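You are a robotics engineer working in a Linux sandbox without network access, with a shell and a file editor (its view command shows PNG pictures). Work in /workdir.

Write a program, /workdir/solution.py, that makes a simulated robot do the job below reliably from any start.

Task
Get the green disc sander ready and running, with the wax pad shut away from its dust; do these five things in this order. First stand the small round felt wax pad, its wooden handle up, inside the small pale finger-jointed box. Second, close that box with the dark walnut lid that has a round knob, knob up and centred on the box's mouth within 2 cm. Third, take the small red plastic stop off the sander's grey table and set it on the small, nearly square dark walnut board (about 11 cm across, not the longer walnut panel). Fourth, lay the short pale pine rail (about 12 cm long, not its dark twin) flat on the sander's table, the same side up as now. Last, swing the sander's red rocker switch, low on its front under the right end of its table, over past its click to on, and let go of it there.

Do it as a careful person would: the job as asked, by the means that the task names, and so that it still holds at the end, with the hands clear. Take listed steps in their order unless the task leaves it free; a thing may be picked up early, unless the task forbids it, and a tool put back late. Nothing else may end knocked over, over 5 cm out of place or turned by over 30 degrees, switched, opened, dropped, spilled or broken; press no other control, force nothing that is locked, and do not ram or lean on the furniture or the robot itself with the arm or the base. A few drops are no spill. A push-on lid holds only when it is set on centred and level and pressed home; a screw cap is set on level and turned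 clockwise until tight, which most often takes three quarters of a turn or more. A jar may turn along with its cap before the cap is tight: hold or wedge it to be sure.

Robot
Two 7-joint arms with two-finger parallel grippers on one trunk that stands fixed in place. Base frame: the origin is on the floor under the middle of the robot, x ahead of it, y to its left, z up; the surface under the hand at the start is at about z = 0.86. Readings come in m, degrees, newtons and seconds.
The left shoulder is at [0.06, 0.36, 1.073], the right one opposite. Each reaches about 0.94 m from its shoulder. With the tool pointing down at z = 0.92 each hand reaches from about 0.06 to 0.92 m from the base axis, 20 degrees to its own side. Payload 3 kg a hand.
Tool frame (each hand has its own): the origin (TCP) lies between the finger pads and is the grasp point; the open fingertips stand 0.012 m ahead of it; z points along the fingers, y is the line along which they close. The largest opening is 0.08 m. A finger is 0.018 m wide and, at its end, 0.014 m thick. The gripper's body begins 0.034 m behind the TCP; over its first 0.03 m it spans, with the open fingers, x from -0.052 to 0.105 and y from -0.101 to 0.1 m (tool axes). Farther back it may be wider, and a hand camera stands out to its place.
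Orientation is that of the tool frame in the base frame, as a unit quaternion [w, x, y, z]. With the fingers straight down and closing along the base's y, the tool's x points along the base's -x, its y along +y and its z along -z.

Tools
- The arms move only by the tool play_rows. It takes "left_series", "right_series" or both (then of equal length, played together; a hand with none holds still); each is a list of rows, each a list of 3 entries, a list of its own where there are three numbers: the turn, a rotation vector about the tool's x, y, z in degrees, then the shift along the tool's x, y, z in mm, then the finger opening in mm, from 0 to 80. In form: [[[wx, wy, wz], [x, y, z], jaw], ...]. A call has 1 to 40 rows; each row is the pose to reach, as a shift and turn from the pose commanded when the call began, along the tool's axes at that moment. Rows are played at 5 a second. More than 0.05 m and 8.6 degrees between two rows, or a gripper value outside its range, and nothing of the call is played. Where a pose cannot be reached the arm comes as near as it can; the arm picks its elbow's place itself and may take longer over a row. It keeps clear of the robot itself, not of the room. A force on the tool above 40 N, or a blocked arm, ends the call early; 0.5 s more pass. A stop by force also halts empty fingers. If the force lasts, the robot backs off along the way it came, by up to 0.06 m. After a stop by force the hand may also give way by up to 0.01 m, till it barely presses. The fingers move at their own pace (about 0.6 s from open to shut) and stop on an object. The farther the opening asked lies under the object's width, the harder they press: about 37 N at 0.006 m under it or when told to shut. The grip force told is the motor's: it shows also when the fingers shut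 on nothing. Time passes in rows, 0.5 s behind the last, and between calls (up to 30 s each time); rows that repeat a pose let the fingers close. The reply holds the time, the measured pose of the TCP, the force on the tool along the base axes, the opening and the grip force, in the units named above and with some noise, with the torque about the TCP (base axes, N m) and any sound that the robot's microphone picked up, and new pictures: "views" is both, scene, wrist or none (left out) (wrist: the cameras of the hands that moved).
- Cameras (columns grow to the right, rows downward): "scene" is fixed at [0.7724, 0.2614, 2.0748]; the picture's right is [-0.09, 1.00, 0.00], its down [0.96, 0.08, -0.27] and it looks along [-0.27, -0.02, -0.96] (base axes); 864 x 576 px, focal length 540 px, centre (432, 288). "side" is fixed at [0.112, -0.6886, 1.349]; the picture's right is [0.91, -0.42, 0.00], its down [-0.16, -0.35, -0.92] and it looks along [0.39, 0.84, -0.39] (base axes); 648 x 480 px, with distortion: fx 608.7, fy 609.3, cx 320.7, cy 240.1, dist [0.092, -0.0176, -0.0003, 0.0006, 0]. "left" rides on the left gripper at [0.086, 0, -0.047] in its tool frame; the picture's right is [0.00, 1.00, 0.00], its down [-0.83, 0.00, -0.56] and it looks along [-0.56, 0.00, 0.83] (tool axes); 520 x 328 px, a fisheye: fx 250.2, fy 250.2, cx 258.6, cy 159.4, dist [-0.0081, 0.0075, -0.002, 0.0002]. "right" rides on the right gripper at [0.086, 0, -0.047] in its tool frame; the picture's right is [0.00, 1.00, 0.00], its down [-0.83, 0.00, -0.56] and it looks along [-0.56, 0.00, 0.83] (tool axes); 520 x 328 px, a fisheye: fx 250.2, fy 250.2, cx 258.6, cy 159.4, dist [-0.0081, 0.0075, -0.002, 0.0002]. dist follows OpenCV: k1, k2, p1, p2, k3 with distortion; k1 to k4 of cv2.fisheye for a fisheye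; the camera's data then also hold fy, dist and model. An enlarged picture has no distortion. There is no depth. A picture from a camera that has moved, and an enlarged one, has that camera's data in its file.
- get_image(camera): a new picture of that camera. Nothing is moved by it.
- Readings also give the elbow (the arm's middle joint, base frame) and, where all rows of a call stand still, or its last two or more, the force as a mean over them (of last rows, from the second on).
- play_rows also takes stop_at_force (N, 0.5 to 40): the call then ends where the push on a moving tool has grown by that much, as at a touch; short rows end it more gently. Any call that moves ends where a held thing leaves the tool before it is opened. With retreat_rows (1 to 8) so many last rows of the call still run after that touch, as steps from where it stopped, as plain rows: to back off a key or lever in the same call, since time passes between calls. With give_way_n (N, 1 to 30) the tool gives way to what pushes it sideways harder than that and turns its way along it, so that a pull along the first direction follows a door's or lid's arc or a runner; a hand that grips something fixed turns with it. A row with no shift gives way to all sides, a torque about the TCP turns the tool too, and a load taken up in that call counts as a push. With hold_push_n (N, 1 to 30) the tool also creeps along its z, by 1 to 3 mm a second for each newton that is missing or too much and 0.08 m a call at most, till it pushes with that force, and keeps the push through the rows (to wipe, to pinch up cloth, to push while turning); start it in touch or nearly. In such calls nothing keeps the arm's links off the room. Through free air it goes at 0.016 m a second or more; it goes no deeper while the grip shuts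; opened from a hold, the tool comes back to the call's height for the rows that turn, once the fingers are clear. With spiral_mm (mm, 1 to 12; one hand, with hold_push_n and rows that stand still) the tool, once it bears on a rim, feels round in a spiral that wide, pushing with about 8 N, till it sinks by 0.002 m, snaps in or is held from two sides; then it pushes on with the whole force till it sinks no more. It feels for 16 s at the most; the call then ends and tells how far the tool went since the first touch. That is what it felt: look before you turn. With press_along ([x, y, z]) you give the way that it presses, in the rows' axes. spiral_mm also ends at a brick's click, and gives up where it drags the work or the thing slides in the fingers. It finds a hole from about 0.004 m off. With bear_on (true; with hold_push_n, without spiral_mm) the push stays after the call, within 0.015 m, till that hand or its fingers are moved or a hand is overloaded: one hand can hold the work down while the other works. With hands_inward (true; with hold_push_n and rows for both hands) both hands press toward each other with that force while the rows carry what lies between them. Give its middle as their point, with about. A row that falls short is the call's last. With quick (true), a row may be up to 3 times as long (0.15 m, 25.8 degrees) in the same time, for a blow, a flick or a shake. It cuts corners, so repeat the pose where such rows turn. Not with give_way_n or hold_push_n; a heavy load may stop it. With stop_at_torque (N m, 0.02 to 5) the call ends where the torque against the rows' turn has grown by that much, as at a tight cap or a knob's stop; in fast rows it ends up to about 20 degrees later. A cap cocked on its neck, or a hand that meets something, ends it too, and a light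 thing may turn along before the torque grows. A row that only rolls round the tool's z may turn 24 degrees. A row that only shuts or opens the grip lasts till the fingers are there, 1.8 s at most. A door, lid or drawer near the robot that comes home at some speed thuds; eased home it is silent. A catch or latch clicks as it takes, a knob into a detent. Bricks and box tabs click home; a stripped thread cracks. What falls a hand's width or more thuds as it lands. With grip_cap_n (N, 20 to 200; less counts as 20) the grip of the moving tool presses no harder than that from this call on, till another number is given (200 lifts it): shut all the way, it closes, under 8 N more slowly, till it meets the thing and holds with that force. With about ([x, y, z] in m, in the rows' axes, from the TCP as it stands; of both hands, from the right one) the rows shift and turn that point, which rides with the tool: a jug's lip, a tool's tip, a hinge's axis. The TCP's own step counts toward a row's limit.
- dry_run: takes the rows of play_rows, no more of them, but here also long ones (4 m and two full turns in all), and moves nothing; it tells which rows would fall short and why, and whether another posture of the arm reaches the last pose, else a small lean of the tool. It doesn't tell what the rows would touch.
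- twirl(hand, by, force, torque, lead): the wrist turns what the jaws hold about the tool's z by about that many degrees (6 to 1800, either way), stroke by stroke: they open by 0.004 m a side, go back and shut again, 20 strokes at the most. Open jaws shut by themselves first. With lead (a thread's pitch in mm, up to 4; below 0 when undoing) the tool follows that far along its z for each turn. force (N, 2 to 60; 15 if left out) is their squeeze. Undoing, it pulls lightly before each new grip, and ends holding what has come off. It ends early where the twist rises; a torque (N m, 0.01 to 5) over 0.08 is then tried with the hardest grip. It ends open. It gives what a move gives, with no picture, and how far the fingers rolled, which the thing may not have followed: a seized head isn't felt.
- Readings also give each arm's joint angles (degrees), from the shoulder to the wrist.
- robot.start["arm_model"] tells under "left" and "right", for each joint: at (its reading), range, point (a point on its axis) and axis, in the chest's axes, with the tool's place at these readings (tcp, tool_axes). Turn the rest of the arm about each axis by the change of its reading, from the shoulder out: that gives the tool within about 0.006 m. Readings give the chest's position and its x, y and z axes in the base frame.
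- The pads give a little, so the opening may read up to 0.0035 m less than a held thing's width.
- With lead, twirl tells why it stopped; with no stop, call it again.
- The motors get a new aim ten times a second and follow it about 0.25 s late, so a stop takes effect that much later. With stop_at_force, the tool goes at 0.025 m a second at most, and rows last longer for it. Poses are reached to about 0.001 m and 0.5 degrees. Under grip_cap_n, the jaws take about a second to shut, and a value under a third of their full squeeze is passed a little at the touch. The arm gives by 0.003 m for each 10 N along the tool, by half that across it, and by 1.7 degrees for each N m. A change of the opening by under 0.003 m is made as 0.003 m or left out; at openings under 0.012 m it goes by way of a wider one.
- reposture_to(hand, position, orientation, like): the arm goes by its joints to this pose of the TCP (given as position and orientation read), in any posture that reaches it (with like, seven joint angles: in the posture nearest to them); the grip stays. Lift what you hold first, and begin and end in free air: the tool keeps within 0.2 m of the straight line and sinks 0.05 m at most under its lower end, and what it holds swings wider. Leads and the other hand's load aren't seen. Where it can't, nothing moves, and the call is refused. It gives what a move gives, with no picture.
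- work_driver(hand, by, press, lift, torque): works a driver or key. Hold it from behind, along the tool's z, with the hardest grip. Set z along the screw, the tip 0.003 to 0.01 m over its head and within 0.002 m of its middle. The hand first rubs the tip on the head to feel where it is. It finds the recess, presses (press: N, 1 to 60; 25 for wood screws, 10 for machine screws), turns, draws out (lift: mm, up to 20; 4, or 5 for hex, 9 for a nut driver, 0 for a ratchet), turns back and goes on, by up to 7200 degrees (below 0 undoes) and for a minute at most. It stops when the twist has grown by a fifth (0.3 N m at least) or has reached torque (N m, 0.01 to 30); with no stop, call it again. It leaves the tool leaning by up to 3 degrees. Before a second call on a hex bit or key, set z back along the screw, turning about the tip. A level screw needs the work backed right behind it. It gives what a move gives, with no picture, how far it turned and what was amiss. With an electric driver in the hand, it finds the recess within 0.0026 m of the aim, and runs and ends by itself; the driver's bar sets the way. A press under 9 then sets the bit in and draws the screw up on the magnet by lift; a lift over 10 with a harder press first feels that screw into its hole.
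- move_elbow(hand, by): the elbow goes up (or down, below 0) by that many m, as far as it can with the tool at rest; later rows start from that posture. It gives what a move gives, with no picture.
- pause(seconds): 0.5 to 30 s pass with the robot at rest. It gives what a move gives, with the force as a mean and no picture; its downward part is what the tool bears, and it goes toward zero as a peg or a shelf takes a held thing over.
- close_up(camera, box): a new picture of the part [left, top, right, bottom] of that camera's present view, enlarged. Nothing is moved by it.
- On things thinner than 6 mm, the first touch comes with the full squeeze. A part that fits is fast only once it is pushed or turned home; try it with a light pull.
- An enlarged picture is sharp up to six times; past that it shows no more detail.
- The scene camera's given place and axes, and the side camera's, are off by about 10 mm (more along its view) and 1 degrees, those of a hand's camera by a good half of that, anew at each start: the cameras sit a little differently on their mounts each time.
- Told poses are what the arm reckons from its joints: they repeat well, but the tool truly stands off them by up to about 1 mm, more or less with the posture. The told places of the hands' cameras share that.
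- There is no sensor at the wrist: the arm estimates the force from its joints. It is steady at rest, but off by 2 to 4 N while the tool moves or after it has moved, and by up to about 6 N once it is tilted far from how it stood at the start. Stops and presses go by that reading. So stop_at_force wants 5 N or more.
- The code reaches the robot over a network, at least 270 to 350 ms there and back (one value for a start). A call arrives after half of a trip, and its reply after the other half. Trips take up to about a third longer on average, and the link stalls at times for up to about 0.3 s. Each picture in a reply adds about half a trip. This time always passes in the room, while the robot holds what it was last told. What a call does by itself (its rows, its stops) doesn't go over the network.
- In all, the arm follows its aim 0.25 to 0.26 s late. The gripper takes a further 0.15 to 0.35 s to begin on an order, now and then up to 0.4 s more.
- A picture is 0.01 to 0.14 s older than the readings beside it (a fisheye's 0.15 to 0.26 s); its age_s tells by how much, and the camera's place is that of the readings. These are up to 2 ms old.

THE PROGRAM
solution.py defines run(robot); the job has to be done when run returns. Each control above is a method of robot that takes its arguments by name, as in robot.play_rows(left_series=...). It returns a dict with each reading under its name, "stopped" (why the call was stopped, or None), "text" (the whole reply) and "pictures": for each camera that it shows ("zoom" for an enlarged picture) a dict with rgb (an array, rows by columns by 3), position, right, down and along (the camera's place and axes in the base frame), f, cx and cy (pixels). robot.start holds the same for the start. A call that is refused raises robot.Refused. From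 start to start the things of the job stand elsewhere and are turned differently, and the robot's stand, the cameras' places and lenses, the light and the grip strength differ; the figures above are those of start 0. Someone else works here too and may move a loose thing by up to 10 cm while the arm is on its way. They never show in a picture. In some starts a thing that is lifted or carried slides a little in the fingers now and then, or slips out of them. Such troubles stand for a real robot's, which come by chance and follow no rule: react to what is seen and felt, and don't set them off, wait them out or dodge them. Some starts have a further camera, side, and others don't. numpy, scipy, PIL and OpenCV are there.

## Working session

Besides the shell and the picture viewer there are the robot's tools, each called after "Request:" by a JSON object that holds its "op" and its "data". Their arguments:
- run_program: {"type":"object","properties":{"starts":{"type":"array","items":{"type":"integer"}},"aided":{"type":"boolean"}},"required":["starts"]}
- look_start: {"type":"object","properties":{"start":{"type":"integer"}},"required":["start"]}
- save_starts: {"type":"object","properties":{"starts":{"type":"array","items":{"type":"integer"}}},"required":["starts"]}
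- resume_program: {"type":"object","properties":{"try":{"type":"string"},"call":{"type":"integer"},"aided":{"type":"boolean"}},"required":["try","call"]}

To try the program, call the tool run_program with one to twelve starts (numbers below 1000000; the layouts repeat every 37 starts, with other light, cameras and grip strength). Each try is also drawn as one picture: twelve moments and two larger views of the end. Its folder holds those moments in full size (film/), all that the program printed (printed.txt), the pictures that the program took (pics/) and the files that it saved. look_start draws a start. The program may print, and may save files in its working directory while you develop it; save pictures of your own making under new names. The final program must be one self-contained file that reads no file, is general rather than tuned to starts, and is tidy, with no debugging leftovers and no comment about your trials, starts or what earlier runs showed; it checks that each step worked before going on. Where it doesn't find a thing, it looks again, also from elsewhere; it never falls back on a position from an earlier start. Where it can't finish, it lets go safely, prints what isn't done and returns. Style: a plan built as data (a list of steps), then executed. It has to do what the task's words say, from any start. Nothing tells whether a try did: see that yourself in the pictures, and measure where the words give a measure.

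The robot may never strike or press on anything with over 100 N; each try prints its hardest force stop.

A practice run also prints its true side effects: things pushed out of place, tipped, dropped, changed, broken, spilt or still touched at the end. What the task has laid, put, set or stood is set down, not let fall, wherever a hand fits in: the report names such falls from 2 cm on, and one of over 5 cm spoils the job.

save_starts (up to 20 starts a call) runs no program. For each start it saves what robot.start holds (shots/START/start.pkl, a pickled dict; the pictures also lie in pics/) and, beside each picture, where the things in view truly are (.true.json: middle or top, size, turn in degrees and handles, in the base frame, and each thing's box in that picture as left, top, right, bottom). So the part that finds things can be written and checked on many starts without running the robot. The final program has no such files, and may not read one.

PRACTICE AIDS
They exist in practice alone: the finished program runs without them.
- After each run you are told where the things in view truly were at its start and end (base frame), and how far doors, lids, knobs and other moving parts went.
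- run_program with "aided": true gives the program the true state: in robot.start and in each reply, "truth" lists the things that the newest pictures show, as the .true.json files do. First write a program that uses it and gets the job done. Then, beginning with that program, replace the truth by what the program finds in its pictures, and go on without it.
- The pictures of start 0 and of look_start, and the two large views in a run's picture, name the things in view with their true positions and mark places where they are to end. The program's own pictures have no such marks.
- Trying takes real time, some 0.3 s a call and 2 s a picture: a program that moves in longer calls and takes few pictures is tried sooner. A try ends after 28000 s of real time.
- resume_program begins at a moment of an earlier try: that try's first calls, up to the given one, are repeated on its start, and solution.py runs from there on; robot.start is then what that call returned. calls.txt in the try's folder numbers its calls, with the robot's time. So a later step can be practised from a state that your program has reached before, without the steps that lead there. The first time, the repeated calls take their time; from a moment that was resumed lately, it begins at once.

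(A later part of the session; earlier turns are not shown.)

View /workdir/pics/a.png

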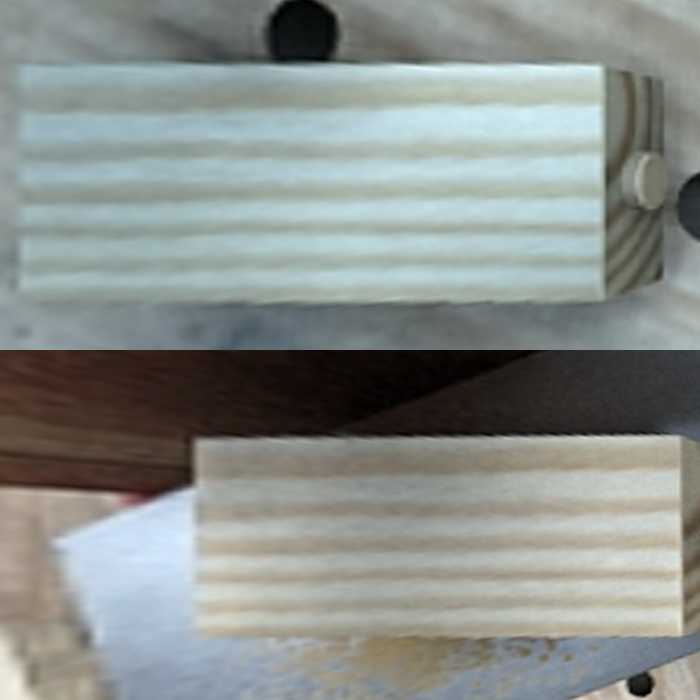

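Request:
{"op": "run_program", "data": {"starts": [120,121,122,123,124,125,126,127,128]}}

```text
start 120: the program ran to its end; ended at 609 s after 218 calls; force stops 0; side effects: none; picture: runs/034_start120/film.png
truly, at the start (base frame, m): felt wax pad middle [0.375, 0.008, 0.885], turned -168.0 degrees; finger-jointed box top [0.7, -0.19, 0.865], turned -90.0 degrees; walnut box lid middle [0.319, -0.362, 0.877], turned -90.0 degrees; box mouth top [0.7, -0.19, 0.916], turned -90.0 degrees; red rail stop middle [0.717, -0.033, 0.985], turned -151.0 degrees; walnut blank middle [0.884, 0.298, 0.868], turned -103.0 degrees; pegged pine rail middle [0.549, 0.211, 0.871], turned 160.0 degrees; sander table top [0.746, 0.04, 0.97], turned -90.0 degrees; sander switch middle [0.793, -0.081, 0.908], turned to -11.0 degrees (shut -11.0, open 11.0); carver power button middle [0.555, -0.328, 0.911], slid to -0.0 (shut 0.0, open 0.002); head down button middle [0.532, -0.372, 0.911], slid to -0.0 (shut 0.0, open 0.002); head up button middle [0.575, -0.372, 0.911], slid to -0.0 (shut 0.0, open 0.002); oil dish middle [0.56, 0.33, 0.875], turned -82.0 degrees; carriage back button middle [0.532, -0.413, 0.911], slid to -0.0 (shut 0.0, open 0.002); pegged walnut rail middle [0.602, 0.115, 0.871], turned 7.0 degrees; carriage forward button middle [0.575, -0.413, 0.911], slid to -0.0 (shut 0.0, open 0.002)
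truly, at the end (base frame, m): felt wax pad middle [0.699, -0.19, 0.89], turned -168.0 degrees; walnut box lid middle [0.7, -0.19, 0.933], turned -90.0 degrees; box mouth top [0.7, -0.19, 0.916], turned -90.0 degrees; red rail stop middle [0.882, 0.297, 0.891], turned -161.0 degrees; walnut blank middle [0.884, 0.298, 0.868], turned -103.0 degrees; pegged pine rail middle [0.745, 0.004, 0.981], turned -110.0 degrees; sander table top [0.746, 0.04, 0.97], turned -90.0 degrees; sander switch middle [0.793, -0.081, 0.908], turned to 10.9 degrees (shut -11.0, open 11.0); gantry return button middle [0.532, -0.454, 0.911], slid to -0.0 (shut 0.0, open 0.002); gantry away button middle [0.575, -0.454, 0.911], slid to -0.0 (shut 0.0, open 0.002); carriage back button middle [0.532, -0.413, 0.911], slid to -0.0 (shut 0.0, open 0.002); carriage forward button middle [0.575, -0.413, 0.911], slid to -0.0 (shut 0.0, open 0.002); head down button middle [0.532, -0.372, 0.911], slid to -0.0 (shut 0.0, open 0.002); walnut panel middle [0.6, 0.585, 0.868], turned -90.0 degrees
truly, parts that move: sander switch turns from -11 (shut) to 11 (open) degrees: -11 at the start, -11 to 10.9 on the way, 10.9 at the end; carver power button slides from 0 (shut) to 2 (open) mm: -0 at the start, -0 to -0 on the way, -0 at the end; head down button slides from 0 (shut) to 2 (open) mm: -0 at the start, -0 to -0 on the way, -0 at the end; head up button slides from 0 (shut) to 2 (open) mm: -0 at the start, -0 to -0 on the way, -0 at the end; carriage back button slides from 0 (shut) to 2 (open) mm: -0 at the start, -0 to -0 on the way, -0 at the end; carriage forward button slides from 0 (shut) to 2 (open) mm: -0 at the start, -0 to -0 on the way, -0 at the end; gantry return button slides from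 0 (shut) to 2 (open) mm: -0 at the start, -0 to -0 on the way, -0 at the end; gantry away button slides from 0 (shut) to 2 (open) mm: -0 at the start, -0 to -0 on the way, -0 at the end
stand the wax pad in the box: the fingers missed the pad
stand the wax pad in the box: the right arm stopped in row 8 (right hand): the held thing left the tool
Done: stand the wax pad in the box
close the box with its lid: the right arm stopped in row 6 (right hand): the held thing left the tool
close the box with its lid: the box may not be where it was
Done: close the box with its lid
Done: set the stop on the walnut board
Done: lay the pine rail on the sander's table
Done: switch the sander on

start 121: the program ran to its end; ended at 318 s after 118 calls; force stops 0; side effects: none; picture: runs/034_start121/film.png
truly, at the start (base frame, m): felt wax pad middle [0.506, 0.095, 0.885], turned 41.0 degrees; finger-jointed box top [0.7, 0.11, 0.865], turned -90.0 degrees; walnut box lid middle [0.334, 0.001, 0.877], turned -90.0 degrees; box mouth top [0.7, 0.11, 0.916], turned -90.0 degrees; red rail stop middle [0.77, 0.325, 0.985], turned -114.0 degrees; walnut blank middle [0.818, 0.538, 0.868], turned 175.0 degrees; pegged pine rail middle [0.472, 0.448, 0.871], turned 64.0 degrees; sander table top [0.746, 0.34, 0.97], turned -90.0 degrees; sander switch middle [0.793, 0.219, 0.908], turned to -11.0 degrees (shut -11.0, open 11.0); carver power button middle [0.555, -0.028, 0.911], slid to -0.0 (shut 0.0, open 0.002); head down button middle [0.532, -0.072, 0.911], slid to -0.0 (shut 0.0, open 0.002); head up button middle [0.575, -0.072, 0.911], slid to -0.0 (shut 0.0, open 0.002); carriage back button middle [0.532, -0.113, 0.911], slid to -0.0 (shut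 0.0, open 0.002); carriage forward button middle [0.575, -0.113, 0.911], slid to -0.0 (shut 0.0, open 0.002); gantry return button middle [0.532, -0.154, 0.911], slid to -0.0 (shut 0.0, open 0.002); gantry away button middle [0.575, -0.154, 0.911], slid to -0.0 (shut 0.0, open 0.002)
truly, at the end (base frame, m): felt wax pad middle [0.7, 0.109, 0.89], turned 48.0 degrees; walnut box lid middle [0.701, 0.11, 0.933], turned -90.0 degrees; box mouth top [0.7, 0.11, 0.916], turned -90.0 degrees; red rail stop middle [0.819, 0.537, 0.891], turned -140.0 degrees; walnut blank middle [0.818, 0.538, 0.868], turned 175.0 degrees; pegged pine rail middle [0.747, 0.305, 0.981], turned 70.0 degrees; sander table top [0.746, 0.34, 0.97], turned -90.0 degrees; sander switch middle [0.793, 0.219, 0.908], turned to 11.0 degrees (shut -11.0, open 11.0); oil dish middle [0.56, 0.63, 0.875], turned -82.0 degrees
truly, parts that move: sander switch turns from -11 (shut) to 11 (open) degrees: -11 at the start, -11 to 11 on the way, 11 at the end; carver power button slides from 0 (shut) to 2 (open) mm: -0 at the start, -0 to -0 on the way, -0 at the end; head down button slides from 0 (shut) to 2 (open) mm: -0 at the start, -0 to -0 on the way, -0 at the end; head up button slides from 0 (shut) to 2 (open) mm: -0 at the start, -0 to -0 on the way, -0 at the end; carriage back button slides from 0 (shut) to 2 (open) mm: -0 at the start, -0 to -0 on the way, -0 at the end; carriage forward button slides from 0 (shut) to 2 (open) mm: -0 at the start, -0 to -0 on the way, -0 at the end; gantry return button slides from 0 (shut) to 2 (open) mm: -0 at the start, -0 to -0 on the way, -0 at the end; gantry away button slides from 0 (shut) to 2 (open) mm: -0 at the start, -0 to -0 on the way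, -0 at the end
Done: stand the wax pad in the box
Done: close the box with its lid
set the stop on the walnut board: the stop may not be where it was
Done: set the stop on the walnut board
Done: lay the pine rail on the sander's table
Done: switch the sander on

start 122: the program ran to its end; ended at 436 s after 151 calls; force stops 0; side effects: none; picture: runs/034_start122/film.png
truly, at the start (base frame, m): felt wax pad middle [0.712, 0.066, 0.885], turned -119.0 degrees; finger-jointed box top [0.75, -0.14, 0.865], turned -90.0 degrees; walnut box lid middle [0.415, -0.034, 0.877], turned -90.0 degrees; box mouth top [0.75, -0.14, 0.916], turned -90.0 degrees; red rail stop middle [0.825, 0.091, 0.985], turned 110.0 degrees; walnut blank middle [0.835, 0.286, 0.868], turned 86.0 degrees; pegged pine rail middle [0.594, 0.271, 0.871], turned -161.0 degrees; sander table top [0.796, 0.09, 0.97], turned -90.0 degrees; sander switch middle [0.843, -0.031, 0.908], turned to -11.0 degrees (shut -11.0, open 11.0); oil dish middle [0.61, 0.38, 0.875], turned -82.0 degrees; carver power button middle [0.605, -0.278, 0.911], slid to -0.0 (shut 0.0, open 0.002); head down button middle [0.582, -0.322, 0.911], slid to -0.0 (shut 0.0, open 0.002); pegged walnut rail middle [0.652, 0.165, 0.871], turned 7.0 degrees; head up button middle [0.625, -0.322, 0.911], slid to -0.0 (shut 0.0, open 0.002); sanding block middle [0.625, 0.485, 0.875], turned -19.0 degrees; carriage back button middle [0.582, -0.363, 0.911], slid to -0.0 (shut 0.0, open 0.002)
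truly, at the end (base frame, m): felt wax pad middle [0.75, -0.14, 0.89], turned -117.0 degrees; walnut box lid middle [0.75, -0.141, 0.933], turned -90.0 degrees; box mouth top [0.75, -0.14, 0.916], turned -90.0 degrees; red rail stop middle [0.836, 0.286, 0.891], turned 55.0 degrees; walnut blank middle [0.835, 0.286, 0.868], turned 86.0 degrees; pegged pine rail middle [0.795, 0.127, 0.981], turned 112.0 degrees; sander table top [0.796, 0.09, 0.97], turned -90.0 degrees; sander switch middle [0.843, -0.031, 0.908], turned to 10.9 degrees (shut -11.0, open 11.0); gantry return button middle [0.582, -0.404, 0.911], slid to -0.0 (shut 0.0, open 0.002)
truly, parts that move: sander switch turns from -11 (shut) to 11 (open) degrees: -11 at the start, -11 to 10.9 on the way, 10.9 at the end; carver power button slides from 0 (shut) to 2 (open) mm: -0 at the start, -0 to -0 on the way, -0 at the end; head down button slides from 0 (shut) to 2 (open) mm: -0 at the start, -0 to -0 on the way, -0 at the end; head up button slides from 0 (shut) to 2 (open) mm: -0 at the start, -0 to -0 on the way, -0 at the end; carriage back button slides from 0 (shut) to 2 (open) mm: -0 at the start, -0 to -0 on the way, -0 at the end; carriage forward button slides from 0 (shut) to 2 (open) mm: -0 at the start, -0 to -0 on the way, -0 at the end; gantry return button slides from 0 (shut) to 2 (open) mm: -0 at the start, -0 to -0 on the way, -0 at the end; gantry away button slides from 0 (shut) to 2 (open) mm: -0 at the start, -0 to -0 on the way, -0 at the end
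Done: stand the wax pad in the box
close the box with its lid: the fingers missed the lid
Done: close the box with its lid
set the stop on the walnut board: the left arm stopped in row 8 (left hand): the held thing left the tool
Done: set the stop on the walnut board
Done: lay the pine rail on the sander's table
Done: switch the sander on

start 123: the program ran to its end; ended at 362 s after 128 calls; force stops 0; side effects: none; picture: runs/034_start123/film.png
truly, at the start (base frame, m): felt wax pad middle [0.43, 0.171, 0.885], turned 170.0 degrees; finger-jointed box top [0.7, 0.01, 0.865], turned -90.0 degrees; walnut box lid middle [0.401, -0.13, 0.877], turned -90.0 degrees; box mouth top [0.7, 0.01, 0.916], turned -90.0 degrees; red rail stop middle [0.768, 0.312, 0.985], turned 70.0 degrees; walnut blank middle [0.806, 0.47, 0.868], turned 3.0 degrees; pegged pine rail middle [0.61, 0.44, 0.871], turned 179.0 degrees; sander table top [0.746, 0.24, 0.97], turned -90.0 degrees; sander switch middle [0.793, 0.119, 0.908], turned to -11.0 degrees (shut -11.0, open 11.0); pegged walnut rail middle [0.602, 0.315, 0.871], turned 7.0 degrees; carver power button middle [0.555, -0.128, 0.911], slid to -0.0 (shut 0.0, open 0.002); oil dish middle [0.56, 0.53, 0.875], turned -82.0 degrees; head down button middle [0.532, -0.172, 0.911], slid to -0.0 (shut 0.0, open 0.002); wax tin lid middle [0.57, 0.16, 0.883], turned -80.0 degrees; head up button middle [0.575, -0.172, 0.911], slid to -0.0 (shut 0.0, open 0.002); wax tin middle [0.57, 0.16, 0.872], turned -80.0 degrees
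truly, at the end (base frame, m): felt wax pad middle [0.701, 0.011, 0.89], turned 160.0 degrees; walnut box lid middle [0.7, 0.01, 0.933], turned -90.0 degrees; box mouth top [0.7, 0.01, 0.916], turned -90.0 degrees; red rail stop middle [0.806, 0.47, 0.891], turned 77.0 degrees; walnut blank middle [0.806, 0.47, 0.868], turned 3.0 degrees; pegged pine rail middle [0.746, 0.205, 0.981], turned 69.0 degrees; sander table top [0.746, 0.24, 0.97], turned -90.0 degrees; sander switch middle [0.793, 0.119, 0.908], turned to 11.0 degrees (shut -11.0, open 11.0); oil dish middle [0.56, 0.53, 0.875], turned -82.0 degrees; sanding block middle [0.575, 0.635, 0.875], turned -19.0 degrees
truly, parts that move: sander switch turns from -11 (shut) to 11 (open) degrees: -11 at the start, -11 to 11 on the way, 11 at the end; carver power button slides from 0 (shut) to 2 (open) mm: -0 at the start, -0 to -0 on the way, -0 at the end; head down button slides from 0 (shut) to 2 (open) mm: -0 at the start, -0 to -0 on the way, -0 at the end; head up button slides from 0 (shut) to 2 (open) mm: -0 at the start, -0 to -0 on the way, -0 at the end; carriage back button slides from 0 (shut) to 2 (open) mm: -0 at the start, -0 to -0 on the way, -0 at the end; carriage forward button slides from 0 (shut) to 2 (open) mm: -0 at the start, -0 to -0 on the way, -0 at the end; gantry return button slides from 0 (shut) to 2 (open) mm: -0 at the start, -0 to -0 on the way, -0 at the end; gantry away button slides from 0 (shut) to 2 (open) mm: -0 at the start, -0 to -0 on the way, -0 at the end
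stand the wax pad in the box: the fingers missed the pad
Done: stand the wax pad in the box
Done: close the box with its lid
Done: set the stop on the walnut board
Done: lay the pine rail on the sander's table
Done: switch the sander on

start 124: the program ran to its end; ended at 280 s after 103 calls; force stops 0; side effects: none; picture: runs/034_start124/film.png
truly, at the start (base frame, m): felt wax pad middle [0.494, 0.126, 0.885], turned 122.0 degrees; finger-jointed box top [0.7, 0.11, 0.865], turned -90.0 degrees; walnut box lid middle [0.381, 0.254, 0.877], turned -90.0 degrees; box mouth top [0.7, 0.11, 0.916], turned -90.0 degrees; red rail stop middle [0.78, 0.422, 0.985], turned 123.0 degrees; walnut blank middle [0.822, 0.597, 0.868], turned 15.0 degrees; pegged pine rail middle [0.609, 0.498, 0.871], turned -177.0 degrees; sander table top [0.746, 0.34, 0.97], turned -90.0 degrees; sander switch middle [0.793, 0.219, 0.908], turned to -11.0 degrees (shut -11.0, open 11.0); carver power button middle [0.555, -0.028, 0.911], slid to -0.0 (shut 0.0, open 0.002); head down button middle [0.532, -0.072, 0.911], slid to -0.0 (shut 0.0, open 0.002); head up button middle [0.575, -0.072, 0.911], slid to -0.0 (shut 0.0, open 0.002); carriage back button middle [0.532, -0.113, 0.911], slid to -0.0 (shut 0.0, open 0.002); carriage forward button middle [0.575, -0.113, 0.911], slid to -0.0 (shut 0.0, open 0.002); gantry return button middle [0.532, -0.154, 0.911], slid to -0.0 (shut 0.0, open 0.002); gantry away button middle [0.575, -0.154, 0.911], slid to -0.0 (shut 0.0, open 0.002)
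truly, at the end (base frame, m): felt wax pad middle [0.699, 0.11, 0.89], turned 175.0 degrees; walnut box lid middle [0.701, 0.11, 0.933], turned -90.0 degrees; box mouth top [0.7, 0.11, 0.916], turned -90.0 degrees; red rail stop middle [0.823, 0.595, 0.891], turned 159.0 degrees; walnut blank middle [0.822, 0.597, 0.868], turned 15.0 degrees; pegged pine rail middle [0.744, 0.377, 0.981], turned 111.0 degrees; sander table top [0.746, 0.34, 0.97], turned -90.0 degrees; sander switch middle [0.793, 0.219, 0.908], turned to 10.9 degrees (shut -11.0, open 11.0); oil dish middle [0.56, 0.63, 0.875], turned -82.0 degrees
truly, parts that move: sander switch turns from -11 (shut) to 11 (open) degrees: -11 at the start, -11 to 10.9 on the way, 10.9 at the end; carver power button slides from 0 (shut) to 2 (open) mm: -0 at the start, -0 to -0 on the way, -0 at the end; head down button slides from 0 (shut) to 2 (open) mm: -0 at the start, -0 to -0 on the way, -0 at the end; head up button slides from 0 (shut) to 2 (open) mm: -0 at the start, -0 to -0 on the way, -0 at the end; carriage back button slides from 0 (shut) to 2 (open) mm: -0 at the start, -0 to -0 on the way, -0 at the end; carriage forward button slides from 0 (shut) to 2 (open) mm: -0 at the start, -0 to -0 on the way, -0 at the end; gantry return button slides from 0 (shut) to 2 (open) mm: -0 at the start, -0 to -0 on the way, -0 at the end; gantry away button slides from 0 (shut) to 2 (open) mm: -0 at the start, -0 to -0 on the way, -0 at the end
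Done: stand the wax pad in the box
Done: close the box with its lid
Done: set the stop on the walnut board
Done: lay the pine rail on the sander's table
Done: switch the sander on

start 125: the program ran to its end; ended at 465 s after 153 calls; force stops 0; side effects: none; picture: runs/034_start125/film.png
truly, at the start (base frame, m): felt wax pad middle [0.727, 0.014, 0.885], turned 39.0 degrees; finger-jointed box top [0.75, -0.14, 0.865], turned -90.0 degrees; walnut box lid middle [0.4, -0.195, 0.877], turned -90.0 degrees; box mouth top [0.75, -0.14, 0.916], turned -90.0 degrees; red rail stop middle [0.81, 0.12, 0.985], turned -145.0 degrees; walnut blank middle [0.861, 0.312, 0.868], turned -105.0 degrees; pegged pine rail middle [0.678, 0.296, 0.871], turned -180.0 degrees; sander table top [0.796, 0.09, 0.97], turned -90.0 degrees; sander switch middle [0.843, -0.031, 0.908], turned to -11.0 degrees (shut -11.0, open 11.0); carver power button middle [0.605, -0.278, 0.911], slid to -0.0 (shut 0.0, open 0.002); head down button middle [0.582, -0.322, 0.911], slid to -0.0 (shut 0.0, open 0.002); oil dish middle [0.61, 0.38, 0.875], turned -82.0 degrees; head up button middle [0.625, -0.322, 0.911], slid to -0.0 (shut 0.0, open 0.002); carriage back button middle [0.582, -0.363, 0.911], slid to -0.0 (shut 0.0, open 0.002); carriage forward button middle [0.625, -0.363, 0.911], slid to -0.0 (shut 0.0, open 0.002); pegged walnut rail middle [0.652, 0.165, 0.871], turned 7.0 degrees
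truly, at the end (base frame, m): felt wax pad middle [0.751, -0.139, 0.89], turned 9.0 degrees; walnut box lid middle [0.75, -0.14, 0.933], turned -90.0 degrees; box mouth top [0.75, -0.14, 0.916], turned -90.0 degrees; red rail stop middle [0.857, 0.316, 0.891], turned 177.0 degrees; walnut blank middle [0.861, 0.312, 0.868], turned -105.0 degrees; pegged pine rail middle [0.795, 0.129, 0.981], turned 111.0 degrees; sander table top [0.796, 0.09, 0.97], turned -90.0 degrees; sander switch middle [0.843, -0.031, 0.908], turned to 11.0 degrees (shut -11.0, open 11.0); gantry return button middle [0.582, -0.404, 0.911], slid to -0.0 (shut 0.0, open 0.002)
truly, parts that move: sander switch turns from -11 (shut) to 11 (open) degrees: -11 at the start, -11 to 11 on the way, 11 at the end; carver power button slides from 0 (shut) to 2 (open) mm: -0 at the start, -0 to -0 on the way, -0 at the end; head down button slides from 0 (shut) to 2 (open) mm: -0 at the start, -0 to -0 on the way, -0 at the end; head up button slides from 0 (shut) to 2 (open) mm: -0 at the start, -0 to -0 on the way, -0 at the end; carriage back button slides from 0 (shut) to 2 (open) mm: -0 at the start, -0 to -0 on the way, -0 at the end; carriage forward button slides from 0 (shut) to 2 (open) mm: -0 at the start, -0 to -0 on the way, -0 at the end; gantry return button slides from 0 (shut) to 2 (open) mm: -0 at the start, -0 to -0 on the way, -0 at the end; gantry away button slides from 0 (shut) to 2 (open) mm: -0 at the start, -0 to -0 on the way, -0 at the end
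stand the wax pad in the box: the pad may not be where it was
Done: stand the wax pad in the box
Done: close the box with its lid
set the stop on the walnut board: the stop may not be where it was
Done: set the stop on the walnut board
Done: lay the pine rail on the sander's table
Done: switch the sander on

start 126: the program ran to its end; ended at 290 s after 105 calls; force stops 0; side effects: none; picture: runs/034_start126/film.png
truly, at the start (base frame, m): felt wax pad middle [0.33, 0.126, 0.885], turned -154.0 degrees; finger-jointed box top [0.7, 0.11, 0.865], turned -90.0 degrees; walnut box lid middle [0.433, 0.018, 0.877], turned -90.0 degrees; box mouth top [0.7, 0.11, 0.916], turned -90.0 degrees; red rail stop middle [0.764, 0.376, 0.985], turned 126.0 degrees; walnut blank middle [0.802, 0.574, 0.868], turned -128.0 degrees; pegged pine rail middle [0.433, 0.467, 0.871], turned 54.0 degrees; sander table top [0.746, 0.34, 0.97], turned -90.0 degrees; sander switch middle [0.793, 0.219, 0.908], turned to -11.0 degrees (shut -11.0, open 11.0); carver power button middle [0.555, -0.028, 0.911], slid to -0.0 (shut 0.0, open 0.002); head down button middle [0.532, -0.072, 0.911], slid to -0.0 (shut 0.0, open 0.002); wax tin lid middle [0.57, 0.26, 0.883], turned -80.0 degrees; head up button middle [0.575, -0.072, 0.911], slid to -0.0 (shut 0.0, open 0.002); carriage back button middle [0.532, -0.113, 0.911], slid to -0.0 (shut 0.0, open 0.002); wax tin middle [0.57, 0.26, 0.872], turned -80.0 degrees; carriage forward button middle [0.575, -0.113, 0.911], slid to -0.0 (shut 0.0, open 0.002)
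truly, at the end (base frame, m): felt wax pad middle [0.7, 0.11, 0.89], turned -155.0 degrees; walnut box lid middle [0.7, 0.109, 0.933], turned -90.0 degrees; box mouth top [0.7, 0.11, 0.916], turned -90.0 degrees; red rail stop middle [0.804, 0.568, 0.891], turned 17.0 degrees; walnut blank middle [0.802, 0.574, 0.868], turned -128.0 degrees; pegged pine rail middle [0.746, 0.377, 0.981], turned 111.0 degrees; sander table top [0.746, 0.34, 0.97], turned -90.0 degrees; sander switch middle [0.793, 0.219, 0.908], turned to 10.9 degrees (shut -11.0, open 11.0); oil dish middle [0.56, 0.63, 0.875], turned -82.0 degrees
truly, parts that move: sander switch turns from -11 (shut) to 11 (open) degrees: -11 at the start, -11 to 10.9 on the way, 10.9 at the end; carver power button slides from 0 (shut) to 2 (open) mm: -0 at the start, -0 to -0 on the way, -0 at the end; head down button slides from 0 (shut) to 2 (open) mm: -0 at the start, -0 to -0 on the way, -0 at the end; head up button slides from 0 (shut) to 2 (open) mm: -0 at the start, -0 to -0 on the way, -0 at the end; carriage back button slides from 0 (shut) to 2 (open) mm: -0 at the start, -0 to -0 on the way, -0 at the end; carriage forward button slides from 0 (shut) to 2 (open) mm: -0 at the start, -0 to -0 on the way, -0 at the end; gantry return button slides from 0 (shut) to 2 (open) mm: -0 at the start, -0 to -0 on the way, -0 at the end; gantry away button slides from 0 (shut) to 2 (open) mm: -0 at the start, -0 to -0 on the way, -0 at the end
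Done: stand the wax pad in the box
Done: close the box with its lid
Done: set the stop on the walnut board
Done: lay the pine rail on the sander's table
Done: switch the sander on

start 127: the program ran to its end; ended at 283 s after 104 calls; force stops 0; side effects: none; picture: runs/034_start127/film.png
truly, at the start (base frame, m): felt wax pad middle [0.482, 0.129, 0.885], turned 56.0 degrees; finger-jointed box top [0.7, 0.11, 0.865], turned -90.0 degrees; walnut box lid middle [0.377, 0.155, 0.877], turned -90.0 degrees; box mouth top [0.7, 0.11, 0.916], turned -90.0 degrees; red rail stop middle [0.727, 0.393, 0.985], turned -171.0 degrees; walnut blank middle [0.855, 0.591, 0.868], turned 93.0 degrees; pegged pine rail middle [0.731, 0.511, 0.871], turned 115.0 degrees; sander table top [0.746, 0.34, 0.97], turned -90.0 degrees; sander switch middle [0.793, 0.219, 0.908], turned to -11.0 degrees (shut -11.0, open 11.0); carver power button middle [0.555, -0.028, 0.911], slid to -0.0 (shut 0.0, open 0.002); head down button middle [0.532, -0.072, 0.911], slid to -0.0 (shut 0.0, open 0.002); head up button middle [0.575, -0.072, 0.911], slid to -0.0 (shut 0.0, open 0.002); carriage back button middle [0.532, -0.113, 0.911], slid to -0.0 (shut 0.0, open 0.002); carriage forward button middle [0.575, -0.113, 0.911], slid to -0.0 (shut 0.0, open 0.002); gantry return button middle [0.532, -0.154, 0.911], slid to -0.0 (shut 0.0, open 0.002); gantry away button middle [0.575, -0.154, 0.911], slid to -0.0 (shut 0.0, open 0.002)
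truly, at the end (base frame, m): felt wax pad middle [0.7, 0.11, 0.89], turned 67.0 degrees; walnut box lid middle [0.699, 0.109, 0.933], turned -90.0 degrees; box mouth top [0.7, 0.11, 0.916], turned -90.0 degrees; red rail stop middle [0.855, 0.591, 0.891], turned 169.0 degrees; walnut blank middle [0.855, 0.591, 0.868], turned 93.0 degrees; pegged pine rail middle [0.746, 0.299, 0.981], turned -111.0 degrees; sander table top [0.746, 0.34, 0.97], turned -90.0 degrees; sander switch middle [0.793, 0.219, 0.908], turned to 10.9 degrees (shut -11.0, open 11.0); oil dish middle [0.56, 0.63, 0.875], turned -82.0 degrees
truly, parts that move: sander switch turns from -11 (shut) to 11 (open) degrees: -11 at the start, -11 to 10.9 on the way, 10.9 at the end; carver power button slides from 0 (shut) to 2 (open) mm: -0 at the start, -0 to -0 on the way, -0 at the end; head down button slides from 0 (shut) to 2 (open) mm: -0 at the start, -0 to -0 on the way, -0 at the end; head up button slides from 0 (shut) to 2 (open) mm: -0 at the start, -0 to -0 on the way, -0 at the end; carriage back button slides from 0 (shut) to 2 (open) mm: -0 at the start, -0 to -0 on the way, -0 at the end; carriage forward button slides from 0 (shut) to 2 (open) mm: -0 at the start, -0 to -0 on the way, -0 at the end; gantry return button slides from 0 (shut) to 2 (open) mm: -0 at the start, -0 to -0 on the way, -0 at the end; gantry away button slides from 0 (shut) to 2 (open) mm: -0 at the start, -0 to -0 on the way, -0 at the end
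Done: stand the wax pad in the box
Done: close the box with its lid
Done: set the stop on the walnut board
Done: lay the pine rail on the sander's table
Done: switch the sander on

start 128: the program ran to its end; ended at 271 s after 102 calls; force stops 0; side effects: none; picture: runs/034_start128/film.png
truly, at the start (base frame, m): felt wax pad middle [0.507, 0.145, 0.885], turned 22.0 degrees; finger-jointed box top [0.7, 0.11, 0.865], turned -90.0 degrees; walnut box lid middle [0.324, 0.217, 0.877], turned -90.0 degrees; box mouth top [0.7, 0.11, 0.916], turned -90.0 degrees; red rail stop middle [0.74, 0.42, 0.985], turned -150.0 degrees; walnut blank middle [0.807, 0.543, 0.868], turned 117.0 degrees; pegged pine rail middle [0.606, 0.526, 0.871], turned -9.0 degrees; sander table top [0.746, 0.34, 0.97], turned -90.0 degrees; sander switch middle [0.793, 0.219, 0.908], turned to -11.0 degrees (shut -11.0, open 11.0); carver power button middle [0.555, -0.028, 0.911], slid to -0.0 (shut 0.0, open 0.002); head down button middle [0.532, -0.072, 0.911], slid to -0.0 (shut 0.0, open 0.002); head up button middle [0.575, -0.072, 0.911], slid to -0.0 (shut 0.0, open 0.002); carriage back button middle [0.532, -0.113, 0.911], slid to -0.0 (shut 0.0, open 0.002); carriage forward button middle [0.575, -0.113, 0.911], slid to -0.0 (shut 0.0, open 0.002); gantry return button middle [0.532, -0.154, 0.911], slid to -0.0 (shut 0.0, open 0.002); gantry away button middle [0.575, -0.154, 0.911], slid to -0.0 (shut 0.0, open 0.002)
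truly, at the end (base frame, m): felt wax pad middle [0.7, 0.113, 0.89], turned 8.0 degrees; walnut box lid middle [0.7, 0.109, 0.933], turned -90.0 degrees; box mouth top [0.7, 0.11, 0.916], turned -90.0 degrees; red rail stop middle [0.807, 0.544, 0.891], turned -152.0 degrees; walnut blank middle [0.807, 0.543, 0.868], turned 117.0 degrees; pegged pine rail middle [0.744, 0.304, 0.981], turned -109.0 degrees; sander table top [0.746, 0.34, 0.97], turned -90.0 degrees; sander switch middle [0.793, 0.219, 0.908], turned to 10.9 degrees (shut -11.0, open 11.0); oil dish middle [0.56, 0.63, 0.875], turned -82.0 degrees
truly, parts that move: sander switch turns from -11 (shut) to 11 (open) degrees: -11 at the start, -11 to 10.9 on the way, 10.9 at the end; carver power button slides from 0 (shut) to 2 (open) mm: -0 at the start, -0 to -0 on the way, -0 at the end; head down button slides from 0 (shut) to 2 (open) mm: -0 at the start, -0 to -0 on the way, -0 at the end; head up button slides from 0 (shut) to 2 (open) mm: -0 at the start, -0 to -0 on the way, -0 at the end; carriage back button slides from 0 (shut) to 2 (open) mm: -0 at the start, -0 to -0 on the way, -0 at the end; carriage forward button slides from 0 (shut) to 2 (open) mm: -0 at the start, -0 to -0 on the way, -0 at the end; gantry return button slides from 0 (shut) to 2 (open) mm: -0 at the start, -0 to -0 on the way, -0 at the end; gantry away button slides from 0 (shut) to 2 (open) mm: -0 at the start, -0 to -0 on the way, -0 at the end
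Done: stand the wax pad in the box
Done: close the box with its lid
Done: set the stop on the walnut board
Done: lay the pine rail on the sander's table
Done: switch the sander on
```

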